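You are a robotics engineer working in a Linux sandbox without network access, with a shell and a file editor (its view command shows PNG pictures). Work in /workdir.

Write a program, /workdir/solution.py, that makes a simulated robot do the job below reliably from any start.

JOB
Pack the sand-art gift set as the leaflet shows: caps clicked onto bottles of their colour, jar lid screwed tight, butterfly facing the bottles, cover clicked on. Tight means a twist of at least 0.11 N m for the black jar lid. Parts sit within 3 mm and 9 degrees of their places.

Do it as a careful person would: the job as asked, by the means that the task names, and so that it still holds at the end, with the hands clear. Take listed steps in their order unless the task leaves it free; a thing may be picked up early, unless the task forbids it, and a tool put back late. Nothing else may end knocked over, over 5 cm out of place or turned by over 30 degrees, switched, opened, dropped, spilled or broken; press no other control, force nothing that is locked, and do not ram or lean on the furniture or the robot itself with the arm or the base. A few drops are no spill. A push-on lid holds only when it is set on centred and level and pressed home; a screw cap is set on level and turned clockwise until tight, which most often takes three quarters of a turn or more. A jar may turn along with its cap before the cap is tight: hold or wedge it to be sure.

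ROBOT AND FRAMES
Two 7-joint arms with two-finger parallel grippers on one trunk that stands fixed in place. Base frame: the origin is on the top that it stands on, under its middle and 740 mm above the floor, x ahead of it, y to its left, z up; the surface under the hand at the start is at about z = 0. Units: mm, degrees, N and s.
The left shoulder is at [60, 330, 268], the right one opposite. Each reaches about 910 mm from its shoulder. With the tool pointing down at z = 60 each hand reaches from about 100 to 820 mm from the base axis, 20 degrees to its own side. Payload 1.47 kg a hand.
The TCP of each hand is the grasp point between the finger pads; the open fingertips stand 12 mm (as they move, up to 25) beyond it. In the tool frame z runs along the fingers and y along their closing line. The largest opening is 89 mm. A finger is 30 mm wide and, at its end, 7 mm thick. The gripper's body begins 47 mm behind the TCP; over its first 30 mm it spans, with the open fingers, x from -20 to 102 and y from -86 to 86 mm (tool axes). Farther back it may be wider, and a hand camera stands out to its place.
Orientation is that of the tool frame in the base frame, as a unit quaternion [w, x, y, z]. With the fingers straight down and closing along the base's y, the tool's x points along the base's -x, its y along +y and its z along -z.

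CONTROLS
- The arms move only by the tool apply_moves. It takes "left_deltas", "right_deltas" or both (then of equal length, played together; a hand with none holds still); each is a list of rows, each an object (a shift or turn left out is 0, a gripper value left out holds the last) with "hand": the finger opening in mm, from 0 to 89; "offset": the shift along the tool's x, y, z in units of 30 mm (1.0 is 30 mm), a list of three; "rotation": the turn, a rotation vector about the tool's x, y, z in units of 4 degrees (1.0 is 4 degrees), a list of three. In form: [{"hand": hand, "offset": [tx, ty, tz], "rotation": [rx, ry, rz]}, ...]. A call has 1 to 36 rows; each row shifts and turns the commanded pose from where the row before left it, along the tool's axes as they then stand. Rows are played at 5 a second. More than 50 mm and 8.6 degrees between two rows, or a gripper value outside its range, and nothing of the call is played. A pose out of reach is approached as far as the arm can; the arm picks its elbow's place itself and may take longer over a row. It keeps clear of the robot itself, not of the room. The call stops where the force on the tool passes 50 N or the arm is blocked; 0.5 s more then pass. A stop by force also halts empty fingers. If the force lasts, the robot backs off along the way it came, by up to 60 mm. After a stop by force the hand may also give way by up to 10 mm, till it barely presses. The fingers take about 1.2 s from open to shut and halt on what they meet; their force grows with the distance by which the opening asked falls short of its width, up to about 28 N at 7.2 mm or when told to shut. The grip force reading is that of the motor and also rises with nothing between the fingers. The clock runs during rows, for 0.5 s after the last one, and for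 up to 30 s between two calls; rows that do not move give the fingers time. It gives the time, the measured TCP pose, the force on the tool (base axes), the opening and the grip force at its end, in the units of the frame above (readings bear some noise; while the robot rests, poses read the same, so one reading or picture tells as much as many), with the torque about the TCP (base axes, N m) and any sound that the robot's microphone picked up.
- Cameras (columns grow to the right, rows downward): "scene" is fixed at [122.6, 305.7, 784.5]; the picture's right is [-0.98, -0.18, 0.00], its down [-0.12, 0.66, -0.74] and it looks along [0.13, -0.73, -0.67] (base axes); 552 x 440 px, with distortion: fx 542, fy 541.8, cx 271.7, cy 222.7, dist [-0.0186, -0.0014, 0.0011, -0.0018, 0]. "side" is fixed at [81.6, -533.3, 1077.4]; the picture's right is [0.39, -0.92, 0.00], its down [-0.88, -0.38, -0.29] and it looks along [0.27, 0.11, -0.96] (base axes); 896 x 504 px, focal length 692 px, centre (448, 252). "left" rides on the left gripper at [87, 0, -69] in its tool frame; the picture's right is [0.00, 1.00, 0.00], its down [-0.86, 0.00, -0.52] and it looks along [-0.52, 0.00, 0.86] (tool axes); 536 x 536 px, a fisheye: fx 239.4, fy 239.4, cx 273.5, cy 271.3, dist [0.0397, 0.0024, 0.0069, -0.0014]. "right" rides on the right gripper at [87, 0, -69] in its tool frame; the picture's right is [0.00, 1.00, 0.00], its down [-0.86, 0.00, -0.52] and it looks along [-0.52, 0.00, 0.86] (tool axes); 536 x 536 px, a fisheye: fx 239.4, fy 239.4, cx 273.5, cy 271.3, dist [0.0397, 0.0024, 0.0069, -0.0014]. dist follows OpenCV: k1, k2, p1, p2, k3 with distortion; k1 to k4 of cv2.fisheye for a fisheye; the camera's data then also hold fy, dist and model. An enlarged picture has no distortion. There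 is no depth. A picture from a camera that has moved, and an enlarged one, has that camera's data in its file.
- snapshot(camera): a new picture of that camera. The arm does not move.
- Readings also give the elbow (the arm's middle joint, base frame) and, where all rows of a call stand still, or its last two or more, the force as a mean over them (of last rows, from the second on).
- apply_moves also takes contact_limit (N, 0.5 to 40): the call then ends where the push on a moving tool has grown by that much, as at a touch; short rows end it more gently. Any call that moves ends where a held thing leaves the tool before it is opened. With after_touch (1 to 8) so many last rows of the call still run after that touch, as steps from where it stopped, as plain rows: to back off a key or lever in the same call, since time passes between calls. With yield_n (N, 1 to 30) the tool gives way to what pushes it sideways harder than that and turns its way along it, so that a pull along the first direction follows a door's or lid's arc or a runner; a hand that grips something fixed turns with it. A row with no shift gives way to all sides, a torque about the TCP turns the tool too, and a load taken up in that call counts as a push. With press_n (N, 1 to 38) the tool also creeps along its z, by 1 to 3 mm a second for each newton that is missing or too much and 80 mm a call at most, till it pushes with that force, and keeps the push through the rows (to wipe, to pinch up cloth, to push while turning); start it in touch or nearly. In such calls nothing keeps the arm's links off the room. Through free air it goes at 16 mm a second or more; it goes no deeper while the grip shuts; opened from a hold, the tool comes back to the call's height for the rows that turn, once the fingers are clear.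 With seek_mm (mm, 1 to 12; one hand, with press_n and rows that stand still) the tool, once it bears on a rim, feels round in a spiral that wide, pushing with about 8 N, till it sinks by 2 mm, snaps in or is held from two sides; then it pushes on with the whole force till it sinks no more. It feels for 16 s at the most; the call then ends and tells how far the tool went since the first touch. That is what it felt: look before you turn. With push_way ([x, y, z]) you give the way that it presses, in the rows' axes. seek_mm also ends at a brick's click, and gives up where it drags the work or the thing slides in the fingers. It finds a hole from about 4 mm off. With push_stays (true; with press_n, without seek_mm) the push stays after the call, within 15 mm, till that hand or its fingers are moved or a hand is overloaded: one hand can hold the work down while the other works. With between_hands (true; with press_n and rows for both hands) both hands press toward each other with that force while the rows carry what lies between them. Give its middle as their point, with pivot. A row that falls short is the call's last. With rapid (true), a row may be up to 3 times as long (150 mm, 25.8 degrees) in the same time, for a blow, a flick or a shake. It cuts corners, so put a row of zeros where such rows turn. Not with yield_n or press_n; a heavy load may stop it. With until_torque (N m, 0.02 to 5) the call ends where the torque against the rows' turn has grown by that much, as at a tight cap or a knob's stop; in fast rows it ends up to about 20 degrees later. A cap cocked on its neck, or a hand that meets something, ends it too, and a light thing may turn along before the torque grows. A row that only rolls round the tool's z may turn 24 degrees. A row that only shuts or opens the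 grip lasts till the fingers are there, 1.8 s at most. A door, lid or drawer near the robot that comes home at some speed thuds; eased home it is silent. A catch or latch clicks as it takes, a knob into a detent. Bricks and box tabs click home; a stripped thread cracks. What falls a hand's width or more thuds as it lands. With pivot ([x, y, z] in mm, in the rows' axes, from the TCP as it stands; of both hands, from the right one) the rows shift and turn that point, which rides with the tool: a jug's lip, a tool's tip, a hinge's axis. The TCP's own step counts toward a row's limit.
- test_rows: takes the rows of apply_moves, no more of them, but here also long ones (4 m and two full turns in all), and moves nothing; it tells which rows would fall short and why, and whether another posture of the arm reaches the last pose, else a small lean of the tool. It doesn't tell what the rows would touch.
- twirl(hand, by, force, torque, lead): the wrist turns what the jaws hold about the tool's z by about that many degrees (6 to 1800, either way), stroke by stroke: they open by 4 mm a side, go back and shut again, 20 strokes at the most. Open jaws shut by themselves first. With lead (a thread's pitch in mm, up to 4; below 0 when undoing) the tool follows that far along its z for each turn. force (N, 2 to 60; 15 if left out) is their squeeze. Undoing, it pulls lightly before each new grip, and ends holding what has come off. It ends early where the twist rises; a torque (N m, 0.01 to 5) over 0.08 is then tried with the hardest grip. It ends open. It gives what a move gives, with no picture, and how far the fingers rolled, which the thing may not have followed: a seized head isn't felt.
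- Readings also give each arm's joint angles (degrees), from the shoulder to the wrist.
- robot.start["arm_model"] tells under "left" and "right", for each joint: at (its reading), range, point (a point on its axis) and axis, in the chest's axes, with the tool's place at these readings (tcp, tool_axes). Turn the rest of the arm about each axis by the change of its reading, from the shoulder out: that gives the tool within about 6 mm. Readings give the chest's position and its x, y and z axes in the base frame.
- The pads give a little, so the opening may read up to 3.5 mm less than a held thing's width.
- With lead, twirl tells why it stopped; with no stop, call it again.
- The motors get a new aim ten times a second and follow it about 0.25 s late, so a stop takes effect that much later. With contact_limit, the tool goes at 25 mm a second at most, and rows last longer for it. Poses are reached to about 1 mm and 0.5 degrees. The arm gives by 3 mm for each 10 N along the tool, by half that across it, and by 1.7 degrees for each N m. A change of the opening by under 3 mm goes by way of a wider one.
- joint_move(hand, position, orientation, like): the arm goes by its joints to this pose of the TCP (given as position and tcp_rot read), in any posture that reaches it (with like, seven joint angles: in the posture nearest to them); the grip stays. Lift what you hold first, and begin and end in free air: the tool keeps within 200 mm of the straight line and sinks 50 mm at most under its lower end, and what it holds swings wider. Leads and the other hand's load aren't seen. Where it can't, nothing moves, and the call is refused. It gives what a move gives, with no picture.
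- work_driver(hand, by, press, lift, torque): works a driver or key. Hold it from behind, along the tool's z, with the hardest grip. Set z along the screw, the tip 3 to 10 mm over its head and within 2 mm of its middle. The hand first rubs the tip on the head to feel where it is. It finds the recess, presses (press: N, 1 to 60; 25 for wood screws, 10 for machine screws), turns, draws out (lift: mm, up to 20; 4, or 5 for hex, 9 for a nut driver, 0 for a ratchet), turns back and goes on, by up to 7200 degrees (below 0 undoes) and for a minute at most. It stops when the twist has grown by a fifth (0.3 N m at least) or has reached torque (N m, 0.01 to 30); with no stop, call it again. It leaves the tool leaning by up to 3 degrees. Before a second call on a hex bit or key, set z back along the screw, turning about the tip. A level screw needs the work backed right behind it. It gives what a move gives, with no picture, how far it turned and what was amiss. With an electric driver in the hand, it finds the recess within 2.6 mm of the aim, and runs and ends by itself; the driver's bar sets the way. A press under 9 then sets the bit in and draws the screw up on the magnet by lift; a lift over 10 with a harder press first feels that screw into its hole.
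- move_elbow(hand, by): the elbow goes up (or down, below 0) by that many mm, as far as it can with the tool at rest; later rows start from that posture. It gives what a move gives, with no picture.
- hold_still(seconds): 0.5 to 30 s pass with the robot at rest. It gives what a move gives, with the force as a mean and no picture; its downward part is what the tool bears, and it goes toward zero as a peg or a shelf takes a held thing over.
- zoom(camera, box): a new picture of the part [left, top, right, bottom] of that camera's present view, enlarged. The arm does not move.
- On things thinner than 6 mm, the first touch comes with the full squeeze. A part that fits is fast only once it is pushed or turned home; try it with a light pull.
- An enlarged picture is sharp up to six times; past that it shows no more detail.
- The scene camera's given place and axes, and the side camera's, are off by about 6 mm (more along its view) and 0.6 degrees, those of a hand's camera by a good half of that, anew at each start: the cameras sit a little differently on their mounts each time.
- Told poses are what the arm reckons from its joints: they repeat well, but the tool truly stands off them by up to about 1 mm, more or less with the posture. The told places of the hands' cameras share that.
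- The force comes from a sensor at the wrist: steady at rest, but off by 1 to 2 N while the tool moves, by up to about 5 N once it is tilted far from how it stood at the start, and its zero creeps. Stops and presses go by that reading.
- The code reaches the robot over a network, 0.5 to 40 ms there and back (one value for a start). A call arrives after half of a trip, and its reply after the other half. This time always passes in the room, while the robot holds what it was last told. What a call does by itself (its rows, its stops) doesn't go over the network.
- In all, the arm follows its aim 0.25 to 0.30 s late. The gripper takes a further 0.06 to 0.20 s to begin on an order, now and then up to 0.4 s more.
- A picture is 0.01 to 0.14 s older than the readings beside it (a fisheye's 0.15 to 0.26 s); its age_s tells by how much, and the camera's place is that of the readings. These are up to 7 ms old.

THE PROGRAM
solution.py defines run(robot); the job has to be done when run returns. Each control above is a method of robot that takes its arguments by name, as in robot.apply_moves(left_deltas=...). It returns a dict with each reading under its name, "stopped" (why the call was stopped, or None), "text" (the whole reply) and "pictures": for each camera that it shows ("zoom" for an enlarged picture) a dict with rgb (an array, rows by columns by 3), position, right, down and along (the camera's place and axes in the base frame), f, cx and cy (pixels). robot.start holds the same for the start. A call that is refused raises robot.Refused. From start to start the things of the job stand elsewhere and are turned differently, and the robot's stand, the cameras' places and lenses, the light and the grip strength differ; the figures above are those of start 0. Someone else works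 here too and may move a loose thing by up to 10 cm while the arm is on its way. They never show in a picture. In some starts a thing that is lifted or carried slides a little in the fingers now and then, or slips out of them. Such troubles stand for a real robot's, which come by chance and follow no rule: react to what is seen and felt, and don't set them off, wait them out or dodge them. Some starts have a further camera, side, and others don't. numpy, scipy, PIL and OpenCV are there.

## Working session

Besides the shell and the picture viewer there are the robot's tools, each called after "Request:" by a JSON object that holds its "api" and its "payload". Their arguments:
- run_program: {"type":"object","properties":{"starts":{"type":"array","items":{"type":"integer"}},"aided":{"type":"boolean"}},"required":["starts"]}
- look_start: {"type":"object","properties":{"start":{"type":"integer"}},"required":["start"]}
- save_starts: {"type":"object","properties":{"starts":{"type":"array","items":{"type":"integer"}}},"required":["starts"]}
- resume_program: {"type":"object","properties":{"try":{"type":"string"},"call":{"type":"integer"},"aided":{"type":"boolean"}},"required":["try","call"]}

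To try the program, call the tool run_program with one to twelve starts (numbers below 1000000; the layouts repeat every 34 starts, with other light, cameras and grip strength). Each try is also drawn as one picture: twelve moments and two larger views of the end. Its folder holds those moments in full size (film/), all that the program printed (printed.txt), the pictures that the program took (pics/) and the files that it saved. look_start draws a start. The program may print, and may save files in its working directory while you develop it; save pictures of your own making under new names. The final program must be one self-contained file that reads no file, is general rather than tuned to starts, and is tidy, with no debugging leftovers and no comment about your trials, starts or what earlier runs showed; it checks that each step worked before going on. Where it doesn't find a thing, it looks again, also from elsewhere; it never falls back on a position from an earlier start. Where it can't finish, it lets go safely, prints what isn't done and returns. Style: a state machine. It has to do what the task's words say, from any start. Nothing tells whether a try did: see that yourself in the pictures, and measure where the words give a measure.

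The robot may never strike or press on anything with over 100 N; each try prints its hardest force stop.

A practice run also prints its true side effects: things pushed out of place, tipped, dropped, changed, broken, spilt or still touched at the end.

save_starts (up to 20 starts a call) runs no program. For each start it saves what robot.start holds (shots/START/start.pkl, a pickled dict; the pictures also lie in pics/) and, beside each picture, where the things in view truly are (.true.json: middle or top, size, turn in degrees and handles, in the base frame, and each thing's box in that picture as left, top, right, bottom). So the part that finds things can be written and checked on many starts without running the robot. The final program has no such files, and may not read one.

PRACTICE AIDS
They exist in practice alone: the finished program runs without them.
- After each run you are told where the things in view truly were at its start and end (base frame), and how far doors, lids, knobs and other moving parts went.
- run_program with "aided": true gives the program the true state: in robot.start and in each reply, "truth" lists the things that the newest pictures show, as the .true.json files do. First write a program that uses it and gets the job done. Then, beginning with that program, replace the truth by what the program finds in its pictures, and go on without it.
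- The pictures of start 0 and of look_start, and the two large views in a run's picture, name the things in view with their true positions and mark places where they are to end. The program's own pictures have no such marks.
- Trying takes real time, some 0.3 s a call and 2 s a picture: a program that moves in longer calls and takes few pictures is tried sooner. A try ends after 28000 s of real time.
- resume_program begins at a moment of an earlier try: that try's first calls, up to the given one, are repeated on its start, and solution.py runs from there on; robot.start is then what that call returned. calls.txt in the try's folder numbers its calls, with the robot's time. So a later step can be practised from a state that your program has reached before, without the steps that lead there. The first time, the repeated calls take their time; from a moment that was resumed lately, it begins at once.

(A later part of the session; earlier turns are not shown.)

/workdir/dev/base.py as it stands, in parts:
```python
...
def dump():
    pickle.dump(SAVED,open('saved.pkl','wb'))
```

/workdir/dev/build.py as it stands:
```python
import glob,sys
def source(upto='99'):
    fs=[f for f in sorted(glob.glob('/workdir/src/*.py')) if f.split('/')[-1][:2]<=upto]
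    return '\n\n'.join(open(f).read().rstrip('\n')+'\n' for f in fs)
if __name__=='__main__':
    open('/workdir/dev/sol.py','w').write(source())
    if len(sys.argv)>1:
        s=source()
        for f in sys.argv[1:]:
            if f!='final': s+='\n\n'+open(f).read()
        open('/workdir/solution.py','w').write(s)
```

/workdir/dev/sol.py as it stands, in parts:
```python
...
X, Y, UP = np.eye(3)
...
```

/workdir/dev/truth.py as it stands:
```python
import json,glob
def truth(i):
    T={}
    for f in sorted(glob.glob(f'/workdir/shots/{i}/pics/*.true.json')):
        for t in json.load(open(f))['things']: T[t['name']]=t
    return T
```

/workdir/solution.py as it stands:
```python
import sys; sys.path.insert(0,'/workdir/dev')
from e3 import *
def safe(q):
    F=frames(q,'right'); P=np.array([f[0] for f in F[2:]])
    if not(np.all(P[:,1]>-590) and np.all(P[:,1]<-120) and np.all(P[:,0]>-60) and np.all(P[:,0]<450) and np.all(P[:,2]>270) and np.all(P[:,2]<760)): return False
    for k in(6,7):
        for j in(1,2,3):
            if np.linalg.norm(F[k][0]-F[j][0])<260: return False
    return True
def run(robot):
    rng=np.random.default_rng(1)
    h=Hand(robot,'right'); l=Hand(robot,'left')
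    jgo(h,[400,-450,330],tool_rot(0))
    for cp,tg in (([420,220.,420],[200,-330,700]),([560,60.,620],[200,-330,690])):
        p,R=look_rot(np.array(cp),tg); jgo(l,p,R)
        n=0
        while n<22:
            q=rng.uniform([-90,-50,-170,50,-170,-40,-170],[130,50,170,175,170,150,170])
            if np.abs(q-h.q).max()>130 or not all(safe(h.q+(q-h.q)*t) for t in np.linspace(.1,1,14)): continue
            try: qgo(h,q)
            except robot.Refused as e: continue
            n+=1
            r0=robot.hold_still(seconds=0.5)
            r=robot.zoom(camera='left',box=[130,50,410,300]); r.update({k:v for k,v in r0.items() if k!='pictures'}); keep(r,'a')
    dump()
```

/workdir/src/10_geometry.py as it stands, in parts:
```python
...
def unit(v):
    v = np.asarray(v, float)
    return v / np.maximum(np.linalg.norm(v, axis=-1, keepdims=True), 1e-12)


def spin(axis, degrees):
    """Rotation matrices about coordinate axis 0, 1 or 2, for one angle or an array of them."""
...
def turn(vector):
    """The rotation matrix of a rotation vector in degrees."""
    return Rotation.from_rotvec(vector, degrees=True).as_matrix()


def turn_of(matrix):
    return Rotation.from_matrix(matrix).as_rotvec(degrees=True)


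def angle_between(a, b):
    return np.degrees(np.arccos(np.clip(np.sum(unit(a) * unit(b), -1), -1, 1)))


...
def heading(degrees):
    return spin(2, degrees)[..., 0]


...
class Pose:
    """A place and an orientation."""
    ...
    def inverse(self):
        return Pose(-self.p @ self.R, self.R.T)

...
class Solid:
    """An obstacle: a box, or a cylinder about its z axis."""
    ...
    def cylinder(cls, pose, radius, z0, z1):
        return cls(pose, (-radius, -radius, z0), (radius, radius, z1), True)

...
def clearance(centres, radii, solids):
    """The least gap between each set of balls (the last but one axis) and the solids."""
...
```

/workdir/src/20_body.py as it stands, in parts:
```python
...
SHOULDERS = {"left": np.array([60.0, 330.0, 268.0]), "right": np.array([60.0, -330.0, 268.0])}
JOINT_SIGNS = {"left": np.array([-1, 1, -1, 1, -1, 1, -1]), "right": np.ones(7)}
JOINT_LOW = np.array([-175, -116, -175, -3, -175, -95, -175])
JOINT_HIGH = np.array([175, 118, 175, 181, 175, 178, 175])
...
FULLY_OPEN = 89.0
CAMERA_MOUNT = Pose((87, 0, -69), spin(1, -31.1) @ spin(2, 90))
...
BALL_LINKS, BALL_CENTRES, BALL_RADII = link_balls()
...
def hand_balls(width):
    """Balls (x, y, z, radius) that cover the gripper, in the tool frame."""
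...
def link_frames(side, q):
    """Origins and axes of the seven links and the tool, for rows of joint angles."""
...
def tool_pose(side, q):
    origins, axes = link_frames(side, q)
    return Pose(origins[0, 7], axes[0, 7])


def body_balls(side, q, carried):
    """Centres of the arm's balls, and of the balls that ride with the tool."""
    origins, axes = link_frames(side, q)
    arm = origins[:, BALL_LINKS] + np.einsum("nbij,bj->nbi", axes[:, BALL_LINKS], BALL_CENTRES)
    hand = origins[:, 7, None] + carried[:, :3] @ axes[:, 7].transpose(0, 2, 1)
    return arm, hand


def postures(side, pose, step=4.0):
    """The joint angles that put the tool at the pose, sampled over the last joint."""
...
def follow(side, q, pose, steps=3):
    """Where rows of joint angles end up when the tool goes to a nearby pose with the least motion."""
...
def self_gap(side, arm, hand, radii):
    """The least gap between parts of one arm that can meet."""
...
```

View /workdir/view/a.png

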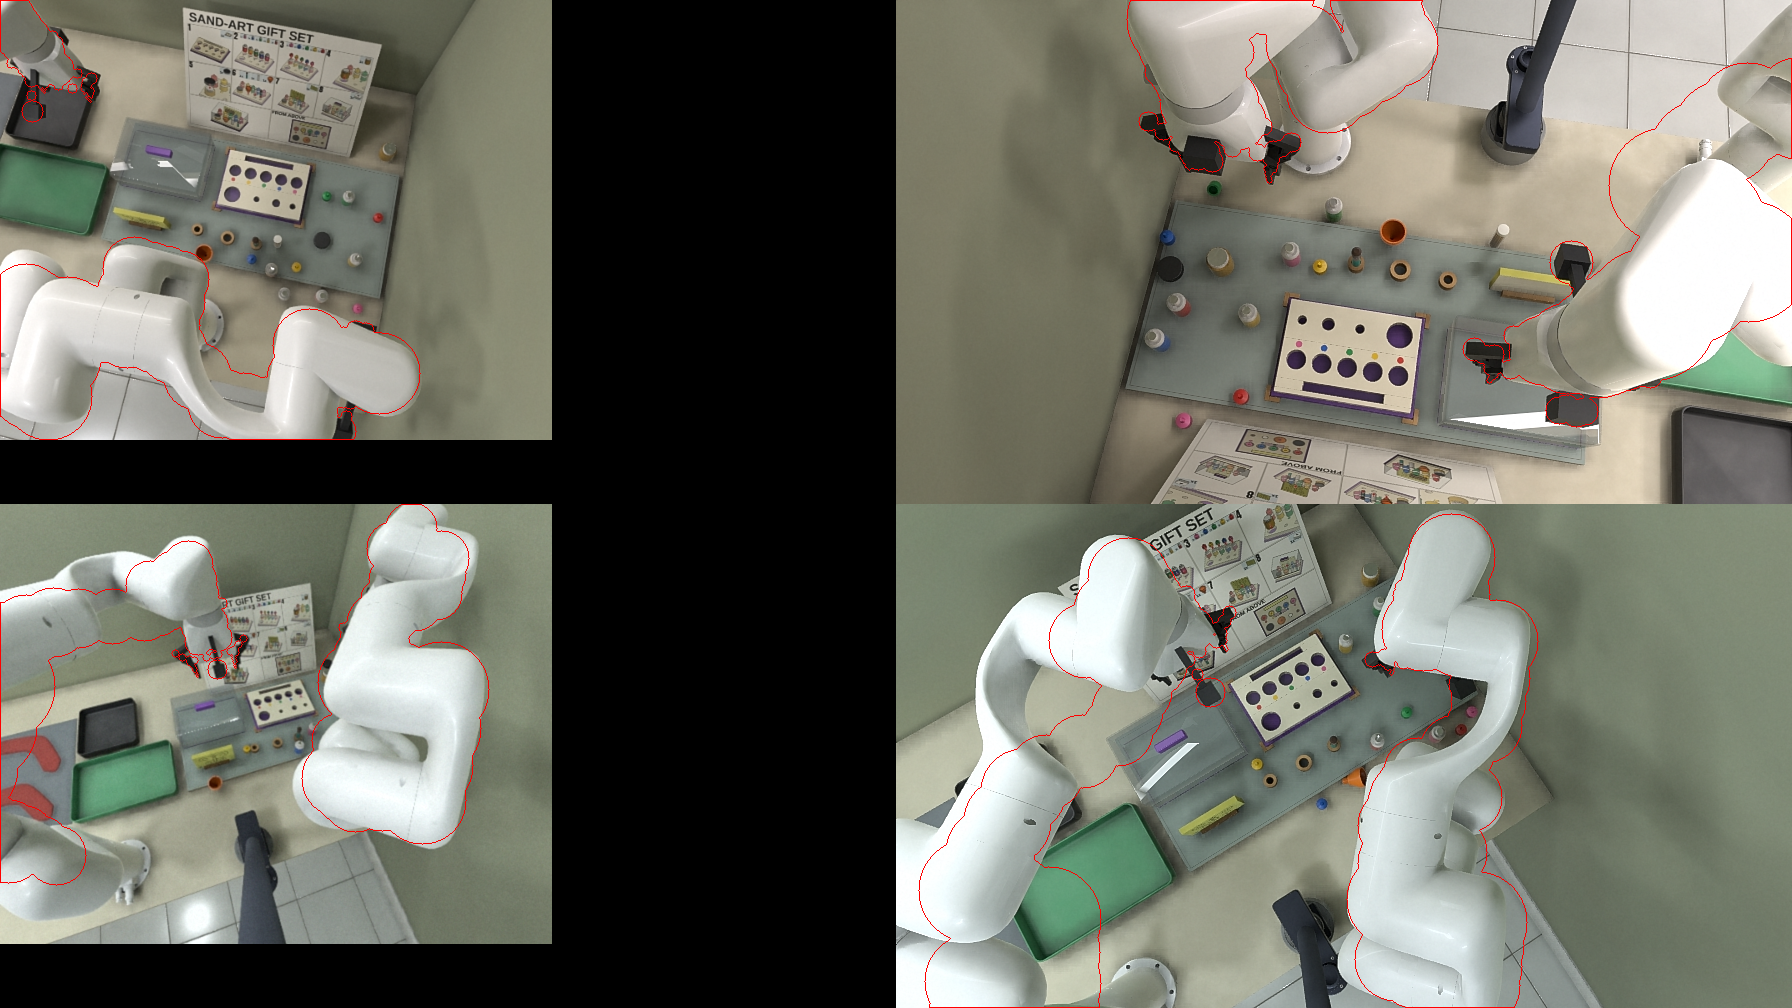

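```bash
cd /workdir; python3 - <<'E'
s=open('src/20_body.py').read()
s=s.replace('''    arm = origins[:, BALL_LINKS] + np.einsum("nbij,bj->nbi", axes[:, BALL_LINKS], BALL_CENTRES)
''','''    centres = BALL_CENTRES * [1, JOINT_SIGNS[side][0], 1]
    arm = origins[:, BALL_LINKS] + np.einsum("nbij,bj->nbi", axes[:, BALL_LINKS], centres)
''')
open('src/20_body.py','w').write(s)
E
cat > src/30_motion.py <<'E'
# ---------------------------------------------------------------- planning and moving


class Trouble(Exception):
    """A step did not work."""


class Space:
    """The room that one arm has, with a given opening and load."""

    def __init__(self, side, solids, width, load=()):
        self.side, self.solids = side, solids
        self.carried = np.vstack([hand_balls(width), np.reshape(load, (-1, 4))])

    def hand_gap(self, poses):
        p, R = np.array([o.p for o in poses]), np.array([o.R for o in poses])
        centres = p[:, None] + self.carried[:, :3] @ R.transpose(0, 2, 1)
        return clearance(centres, self.carried[:, 3], self.solids)

    def gaps(self, q):
        """What the links and the hand have to spare, for rows of joint angles."""
        arm, hand = body_balls(self.side, q, self.carried)
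        links = np.minimum(clearance(arm, BALL_RADII, self.solids) - LINK_MARGIN,
                           self_gap(self.side, arm, hand, self.carried[:, 3]) - SELF_MARGIN)
        return links, clearance(hand, self.carried[:, 3], self.solids)

    def slack(self, q):
        links, hand = self.gaps(q)
        return np.minimum(links, hand - TRAVEL_MARGIN)

    def best_posture(self, pose, near, onward=()):
        """A posture for the pose from which straight moves also reach the onward poses, and its cost."""
        q = postures(self.side, pose)
        cost = (np.linalg.norm((q - near) * JOINT_WEIGHTS, axis=1) * 0.25
                + np.linalg.norm(np.maximum(np.abs(q) - EASY_ANGLES, 0), axis=1))
        order = np.argsort(cost)[:48]
        q, cost, end = q[order], cost[order], q[order]
        spare = self.gaps(q)[0] if len(q) else np.zeros(0)
        for goal in onward:
            q, cost, end, spare = (a[spare > 0] for a in (q, cost, end, spare))
            if not len(q):
                break
            end = follow(self.side, end, goal)
            inside = np.all((end > JOINT_LOW + 2) & (end < JOINT_HIGH - 1), 1)
            inside &= np.linalg.norm(link_frames(self.side, end)[0][:, 7] - goal.p, axis=1) < 1
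            spare = np.where(inside, np.minimum(spare, self.gaps(end)[0]), -1)
        if not np.any(spare > 0):
            return None, np.inf
        cost = np.where(spare > 0, cost + 2 * np.maximum(20 - spare, 0), np.inf)
        return q[np.argmin(cost)], cost.min()

    def route(self, start, goal, rng):
        """Postures that lead from start to goal along free straight lines in joint space."""
        ends = np.array([start, goal])
        tight = np.minimum(self.slack(ends) - 1, 0)

        def free(a, b):
            q = np.linspace(a, b, int(np.abs(b - a).max() / 1.5) + 2)
            near_end = np.abs(q[:, None] - ends).max(2) < 12
            least = np.where(near_end, tight, 0).min(1)
            return np.all(self.slack(q[::6]) > least[::6]) and np.all(self.slack(q) > least)

        if free(*ends):
            return [goal]
        trees = [([start], [None]), ([goal], [None])]
        for k in range(700):
            nodes, parents = trees[k % 2]
            centre = start + (goal - start) * rng.random()
            aim = np.clip(centre + rng.normal(0, 12 + k / 5, 7), JOINT_LOW + 5, JOINT_HIGH - 5)
            i = np.argmin(np.linalg.norm(np.array(nodes) - aim, axis=1))
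            new = nodes[i] + (aim - nodes[i]) * min(1, 35 / np.abs(aim - nodes[i]).max())
            if self.slack(new)[0] < 0 or not free(nodes[i], new):
                continue
            nodes.append(new)
            parents.append(i)
            others = trees[1 - k % 2][0]
            j = np.argmin(np.linalg.norm(np.array(others) - new, axis=1))
            if free(new, others[j]):
                tips = (len(nodes) - 1, j) if k % 2 == 0 else (j, len(nodes) - 1)
                path = branch(*trees[0], tips[0])[::-1] + branch(*trees[1], tips[1])
                return shortened(path, free)
        raise Trouble("no free way for the arm")


LINK_MARGIN, SELF_MARGIN, TRAVEL_MARGIN = 10.0, 6.0, 16.0
JOINT_WEIGHTS = np.array([1, 1, 1, 1, 0.7, 0.7, 0.35])
EASY_ANGLES = np.array([70, 60, 25, 165, 25, 120, 150])


def branch(nodes, parents, i):
    path = []
    while i is not None:
        path.append(nodes[i])
        i = parents[i]
    return path


def shortened(path, free):
    i, kept = 0, []
    while i < len(path) - 1:
        i = next(j for j in range(len(path) - 1, i, -1) if j == i + 1 or free(path[i], path[j]))
        kept.append(path[i])
    return kept


class Arm:
    """One arm: its latest readings and its moves."""

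    def __init__(self, robot, side):
        self.robot, self.side = robot, side
        self.rng = np.random.default_rng(0)
        self.mount_error = np.zeros(6)
        self.read(robot.start)
        self.aim = self.pose

    def read(self, reply):
        def value(name):
            return np.array(reply[f"{self.side}_{name}"], float)

        self.pose = Pose(value("position"), Rotation.from_quat(np.roll(value("tcp_rot"), -1)).as_matrix())
        self.force, self.torque, self.q = value("contact_force"), value("torque"), value("joint angles")
        self.width, self.squeeze = float(value("gripper_width")), float(value("grip_force"))
        self.stopped, self.text = reply.get("stopped"), reply["text"]

    def rows_to(self, goal, step, degrees=8.0):
        """Rows that take the commanded pose straight to the goal."""
        shift, twist = goal.p - self.aim.p, turn_of(self.aim.R.T @ goal.R)
        n = int(max(1, np.ceil(np.linalg.norm(shift) / step), np.ceil(np.linalg.norm(twist) / degrees)))
        return [{"offset": (shift @ self.aim.R @ turn(twist * k / n) / n / 30).tolist(),
                 "rotation": (twist / n / 4).tolist()} for k in range(n)]

    def play(self, rows, **options):
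        self.read(self.robot.apply_moves(**{self.side + "_deltas": rows}, **options))

    def line(self, goal, step=25.0, **options):
        """Moves the tool straight to the goal. Tells whether it got there without a stop."""
        rows = self.rows_to(goal, step)
        for k in range(0, len(rows), 36):
            self.play(rows[k:k + 36], **options)
            if self.stopped or "out of reach" in self.text:
                self.aim = self.pose
                return False
        self.aim = goal
        return True

    def grip(self, width):
        self.play([{"hand": float(np.clip(width, 0, FULLY_OPEN))}])

    def rest(self, seconds=0.5):
        self.read(self.robot.hold_still(seconds=seconds))

    def travel(self, goal, space):
        """Takes the arm to a posture through free air."""
        for _ in range(4):
            if all(self.hop_to(q) for q in space.route(self.q, goal, self.rng)):
                return
        raise Trouble("the arm does not get there")

    def hop_to(self, goal):
        start = self.q
        for q in np.linspace(start, goal, int(np.max(np.abs(goal - start) * JOINT_WEIGHTS) / 55) + 2)[1:]:
            pose = tool_pose(self.side, q)
            try:
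                self.read(self.robot.joint_move(
                    hand=self.side, position=pose.p.tolist(), like=q.tolist(),
                    orientation=np.roll(Rotation.from_matrix(pose.R).as_quat(), 1).tolist()))
            except self.robot.Refused:
                return False
            self.aim = self.pose if self.stopped else pose
            if self.stopped:
                raise Trouble("the arm met something on its way")
        return True
E
cat > dev/e5.py <<'E'
import pickle
SAVED=[]
def room_solids(T):
    o=Pose(T)
    return [Solid(o,(-900,-1500,-300),(900,1500,0)),Solid(o,(-220,-335,0),(95,360,12)),Solid(o,(-900,-900,-300),(900,-345,2000)),Solid(o,(322,-900,-300),(900,1500,2000)),
      Solid(o,(-85,-115,0),(85,115,34)),Solid(o,(-110,140,0),(110,360,125)),Solid(o,(-215,365,0),(220,900,40)),Solid(o,(-170,185,0),(-138,315,92)),
      Solid(o@Pose((120,0,0),spin(1,32)),(0,-205,0),(80,225,320)),
      Solid(Pose((0,0,0)),(-120,-50,0),(80,50,190)),Solid(Pose((0,0,0)),(-160,-35,0),(0,35,950))]
def arm_solids(a):
    hb=hand_balls(a.width); c,h=body_balls(a.side,a.q,hb)
    return [Solid.cylinder(Pose(p),r,-r,r) for p,r in zip(c[0][::2],BALL_RADII[::2]+10)]+[Solid.cylinder(a.pose,105,-170,30),Solid.cylinder(Pose(SHOULDERS[a.side]),64,-268,0)]
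def camera_pose(eye,target,roll,drop=15):
    along=unit(np.array(target,float)-eye); 
    h=heading(roll); down=unit(h-along*(h@along)); R=np.column_stack([np.cross(down,along),down,along])@spin(0,-drop)
    return Pose(eye,R)@CAMERA_MOUNT.inverse()
def look_from(arm,space,cands):
    poses=[camera_pose(np.array(e,float),t,r) for e,t,c in cands for r in range(0,360,20)]; base=np.repeat([c for e,t,c in cands],18)
    g=space.hand_gap(poses); best=(np.inf,None)
    cost=base+np.array([angle_between(p.axis,-UP) for p in poses])*0.5
    n=0
    for i in np.argsort(cost):
        if g[i]<TRAVEL_MARGIN+2 or cost[i]>best[0]: continue
        q,c=space.best_posture(poses[i],arm.q)
        if c+cost[i]<best[0]: best=(c+cost[i],q)
    if best[1] is None: raise Trouble('no view')
    arm.travel(best[1],space)
    print('want',best[1].round(),'got',arm.q.round(), round(best[0]))
def shot(robot,arm,tag,box=None):
    r=robot.snapshot(camera=arm.side) if box is None else robot.zoom(camera=arm.side,box=box)
    SAVED.append(dict(tag=tag,pic=list(r['pictures'].values())[0],p=arm.pose.p,R=arm.pose.R,q=arm.q,width=arm.width,truth=r.get('truth')))
def run(robot):
    T={t['name']:t for t in robot.start['truth']}
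    c=np.array(T['butterfly card pack']['centre']); tray=np.array([c[0]+154,c[1]-250,0])
    L,R=Arm(robot,'left'),Arm(robot,'right')
    room=room_solids(tray)
    things=[Solid.cylinder(Pose(t['centre']),max(t['size'])/2 if t['tilt']>5 else t['size'][0]/2,-t['size'][2]/2,t['size'][2]/2) for n,t in T.items() if 'card' not in n]
    L.travel(np.array([-45,-10,0,110,0,80,-135.]),Space('left',room+arm_solids(R),89))
    R.grip(0)
    sp=Space('right',room+things+arm_solids(L),0)
    try:
        for eye,tg in [((-60,-200,330),(20,-220,0)),((-40,0,330),(0,0,0)),((-60,200,330),(-20,230,0)),((-130,220,330),(-230,220,0)),((-110,20,330),(-230,0,0)),((-110,-200,330),(-230,-200,0))]:
            look_from(R,sp,[(tray+eye+[dx,dy,0],tray+tg,np.hypot(dx,dy)) for dx in(0,40) for dy in(0,40)]); R.rest()
            shot(robot,R,'survey'); shot(robot,R,'survey',[133,60,413,340])
        for az in(0,120,240):
            look_from(R,sp,[(tray+[0,0,210]+heading(az)*70,tray+[0,0,34],0)]); R.rest(); shot(robot,R,'tray',[123,60,423,360])
        names=[n for n,t in T.items() if t['tilt']>5]; rng=np.random.default_rng(int(abs(R.pose.p[0]*100)))
        names+=[n for n in ['stick tube','orange funnel','glitter jar','black jar lid','teal brush',rng.choice(['red','green','yellow','blue','pink'])+' sand bottle',rng.choice(['red','green','yellow','blue','pink'])+' nozzle cap'] if n not in names and n in T]
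        for n in names:
            c=np.array(T[n]['centre'],float); a0=rng.uniform(0,360)
            for k,el in enumerate((75,40)):
                try: look_from(R,sp,[(c+170*(heading(a0+k*120+d)*np.cos(np.radians(e))+UP*np.sin(np.radians(e))),c,abs(d)*.3+abs(e-el)*2) for d in range(-180,180,45) for e in(el,55)])
                except Trouble as e: print(n,e); continue
                R.rest(); shot(robot,R,n,[213,148,333,268])
    finally:
        pickle.dump(dict(shots=SAVED,truth=T,tray=tray),open('saved.pkl','wb'))
E
python3 dev/build.py dev/e5.py
cat > dev/fake.py <<'E'
"""kinematic stand-in for dry runs"""
import pickle,numpy as np,sys
sys.path.insert(0,'/workdir/dev')
from truth import truth
class Fake:
    class Refused(Exception): pass
    def __init__(s,i,M):
        s.M=M; s.start=pickle.load(open(f'/workdir/shots/{i}/start.pkl','rb')); s.start['truth']=list(truth(i).values()); s.st=dict(s.start); s.n=0
    def set(s,side,q):
        P=s.M['tool_pose'](side,q); s.st[side+'_joint angles']=list(q); s.st[side+'_position']=list(P.p); s.st[side+'_tcp_rot']=list(np.roll(s.M['Rotation'].from_matrix(P.R).as_quat(),1))
    def joint_move(s,hand,position,orientation,like): s.n+=1; s.set(hand,like); return dict(s.st)
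    def hold_still(s,seconds): return dict(s.st)
    def apply_moves(s,**k):
        for side in('left','right'):
            for r in k.get(side+'_deltas',[]):
                if 'hand' in r: s.st[side+'_gripper_width']=r['hand']
                q=s.st[side+'_joint angles']; P=s.M['tool_pose'](side,q)@s.M['Pose'](np.array(r.get('offset',[0,0,0]))*30,s.M['turn'](np.array(r.get('rotation',[0,0,0]))*4.))
                s.set(side,s.M['follow'](side,q,P,1)[0])
        return dict(s.st)
    def snapshot(s,camera): return dict(s.st,pictures={camera:{}})
    def zoom(s,camera,box): return dict(s.st,pictures={'zoom':{}})
E
mkdir -p /tmp/w; cd /tmp/w; time python3 - <<'E'
import sys,runpy; sys.path.insert(0,'/workdir/dev')
from fake import *
M=runpy.run_path('/workdir/solution.py')
r=Fake(28,M); M['run'](r); print(r.n)
E
```

```text
want [-31. -18.  24. 129.  -2.  67. 154.] got [-31. -18.  24. 129.  -2.  67. 154.] 18
want [ 10. -19.  27. 134. -11.  66. 122.] got [ 10. -19.  27. 134. -11.  66. 122.] 22
want [ 44.  -6.  19. 124. -21.  59. 114.] got [ 44.  -6.  19. 124. -21.  59. 114.] 20
want [ 51. -20.  13. 130.   5.  69.  62.] got [ 51. -20.  13. 130.   5.  69.  62.] 9
want [ 36. -41.   8. 144.   2.  86.  62.] got [ 36. -41.   8. 144.   2.  86.  62.] 13
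want [ 13. -56.  -6. 152. -14.  93.  50.] got [ 13. -56.  -6. 152. -14.  93.  50.] 15
want [ 21. -10.  -1. 141.   2.  55.  18.] got [ 21. -10.  -1. 141.   2.  55.  18.] 17
want [ 12. -10.   6. 141.  -6.  47. -98.] got [ 12. -10.   6. 141.  -6.  47. -98.] 14
want [  9.  -9.  10. 142.   8.  43. 134.] got [  9.  -9.  10. 142.   8.  43. 134.] 23
want [ 37. -39.  29. 176.   0.  65. 158.] got [ 37. -39.  29. 176.   0.  65. 158.] 44
want [ -4. -24. -12. 162.   5.  77.  50.] got [ -4. -24. -12. 162.   5.  77.  50.] 63
want [ 35. -27.  20. 163.  21.  48. -62.] got [ 35. -27.  20. 163.  21.  48. -62.] 21
want [ 68.   5.  11. 133. -17.  74. -10.] got [ 68.   5.  11. 133. -17.  74. -10.] 61
want [  55.  -24.  -15.  164.  -15.   62. -146.] got [  55.  -24.  -15.  164.  -15.   62. -146.] 42
want [ -8. -16. -20. 165.  24.  68. 102.] got [ -8. -16. -20. 165.  24.  68. 102.] 50
want [ 40. -24.  16. 163.  -4.  25. -22.] got [ 40. -24.  16. 163.  -4.  25. -22.] 43
want [ 60. -16. -14. 152.  28.  37.  42.] got [ 60. -16. -14. 152.  28.  37.  42.] 57
want [ -4. -35.  26. 164.  12.  49. 150.] got [ -4. -35.  26. 164.  12.  49. 150.] 26
want [-21. -12.  10. 147.  19.  76.  18.] got [-21. -12.  10. 147.  19.  76.  18.] 33
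want [-27. -40.   2. 169.   7.  54. -50.] got [-27. -40.   2. 169.   7.  54. -50.] 18
want [  -7.  -40.   27.  173.  -27.   44. -110.] got [  -7.  -40.   27.  173.  -27.   44. -110.] 38
want [-23. -24.   7. 162.   8.  38.  38.] got [-23. -24.   7. 162.   8.  38.  38.] 19
want [-10.  13.   5. 122. -23.  76. -58.] got [-10.  13.   5. 122. -23.  76. -58.] 36
want [  4. -27.   4. 157.  10.  63. -98.] got [  4. -27.   4. 157.  10.  63. -98.] 23
want [  47.  -32.   26.  167.  -32.   57. -118.] got [  47.  -32.   26.  167.  -32.   57. -118.] 42
35
real	0m8.620s
user	0m8.414s
sys	0m0.143s
```

```bash
cd /workdir && ls && ls dev src runs && wc -l src/*.py dev/*.py && cat src/00_head.py src/10_geometry.py
```

```text
dev
pics
runs
shots
solution.py
src
start0
view
dev:
__pycache__
base.py
build.py
carve.py
carve2.py
e1.py
e2.py
e3.py
e4.py
e5.py
fake.py
kin0.py
montage.py
sol.py
tools.py
truth.py
vox.pkl

runs:
003_start23
004_start23
005_start23
006_start17
007_start23
008_start23
009_start23
010_start23
011_start23

src:
00_head.py
10_geometry.py
20_body.py
30_motion.py
    8 src/00_head.py
  117 src/10_geometry.py
  147 src/20_body.py
  172 src/30_motion.py
   84 dev/base.py
   11 dev/build.py
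   13 dev/carve.py
   21 dev/carve2.py
   14 dev/e1.py
   21 dev/e2.py
   26 dev/e3.py
   25 dev/e4.py
   55 dev/e5.py
   21 dev/fake.py
   53 dev/kin0.py
    8 dev/montage.py
  450 dev/sol.py
   27 dev/tools.py
    6 dev/truth.py
 1279 total
"""Packs the sand-art gift set in the leaflet's order."""
from itertools import product

import cv2
import numpy as np
from scipy import ndimage
from scipy.optimize import least_squares
from scipy.spatial.transform import Rotation
# ---------------------------------------------------------------- geometry

X, Y, UP = np.eye(3)
DOWN = np.diag([-1.0, 1.0, -1.0])


def unit(v):
    v = np.asarray(v, float)
    return v / np.maximum(np.linalg.norm(v, axis=-1, keepdims=True), 1e-12)


def spin(axis, degrees):
    """Rotation matrices about coordinate axis 0, 1 or 2, for one angle or an array of them."""
    a = np.radians(np.asarray(degrees, float))
    i, j = (axis + 1) % 3, (axis + 2) % 3
    m = np.zeros(a.shape + (3, 3))
    m[..., axis, axis] = 1
    m[..., i, i] = m[..., j, j] = np.cos(a)
    m[..., j, i] = np.sin(a)
    m[..., i, j] = -np.sin(a)
    return m


def turn(vector):
    """The rotation matrix of a rotation vector in degrees."""
    return Rotation.from_rotvec(vector, degrees=True).as_matrix()


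def turn_of(matrix):
    return Rotation.from_matrix(matrix).as_rotvec(degrees=True)


def angle_between(a, b):
    return np.degrees(np.arccos(np.clip(np.sum(unit(a) * unit(b), -1), -1, 1)))


def shortest_turn(a, b):
    """The smallest rotation that takes direction a to direction b."""
    return turn(unit(np.cross(a, b)) * angle_between(a, b))


def frame_along(axis):
    """A rotation whose third column is the axis."""
    side = unit(np.cross(axis, X if abs(axis[0]) < 0.8 else Y))
    return np.column_stack([side, np.cross(axis, side), axis])


def heading(degrees):
    return spin(2, degrees)[..., 0]


def tool_axes(yaw, pitch=0.0):
    """Fingers down, turned by yaw; a positive pitch raises the camera's side."""
    return spin(2, yaw) @ DOWN @ spin(1, pitch)


class Pose:
    """A place and an orientation."""

    def __init__(self, p, R=np.eye(3)):
        self.p, self.R = np.array(p, float), np.array(R, float)

    def __matmul__(self, other):
        return Pose(self.at(other.p), self.R @ other.R)

    def __add__(self, shift):
        return Pose(self.p + shift, self.R)

    def at(self, points):
        return self.p + np.asarray(points, float) @ self.R.T

    def local(self, points):
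        return (np.asarray(points, float) - self.p) @ self.R

    def inverse(self):
        return Pose(-self.p @ self.R, self.R.T)

    @property
    def axis(self):
        return self.R[:, 2]

    @property
    def tilt(self):
        return angle_between(self.axis, UP)


class Solid:
    """An obstacle: a box, or a cylinder about its z axis."""

    def __init__(self, pose, low, high, is_round=False):
        low, high = np.array(low, float), np.array(high, float)
        self.pose = Pose(pose.at((low + high) / 2), pose.R)
        self.half, self.is_round = (high - low) / 2, is_round

    @classmethod
    def cylinder(cls, pose, radius, z0, z1):
        return cls(pose, (-radius, -radius, z0), (radius, radius, z1), True)

    def distance(self, points):
        q = np.abs(self.pose.local(points))
        if self.is_round:
            d = np.stack([np.hypot(q[..., 0], q[..., 1]), q[..., 2]], -1) - self.half[1:]
        else:
            d = q - self.half
        return np.sqrt(np.sum(np.maximum(d, 0) ** 2, -1)) + np.minimum(d.max(-1), 0)


def clearance(centres, radii, solids):
    """The least gap between each set of balls (the last but one axis) and the solids."""
    gap = np.full(centres.shape[:-2], 200.0)
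    flat = centres.reshape(-1, 3)
    low, high = flat.min(0), flat.max(0)
    middle, reach = (low + high) / 2, np.linalg.norm(high - low) / 2 + radii.max() + 40
    for solid in solids:
        if solid.distance(middle) < reach:
            gap = np.minimum(gap, (solid.distance(centres) - radii).min(-1))
    return gap
```

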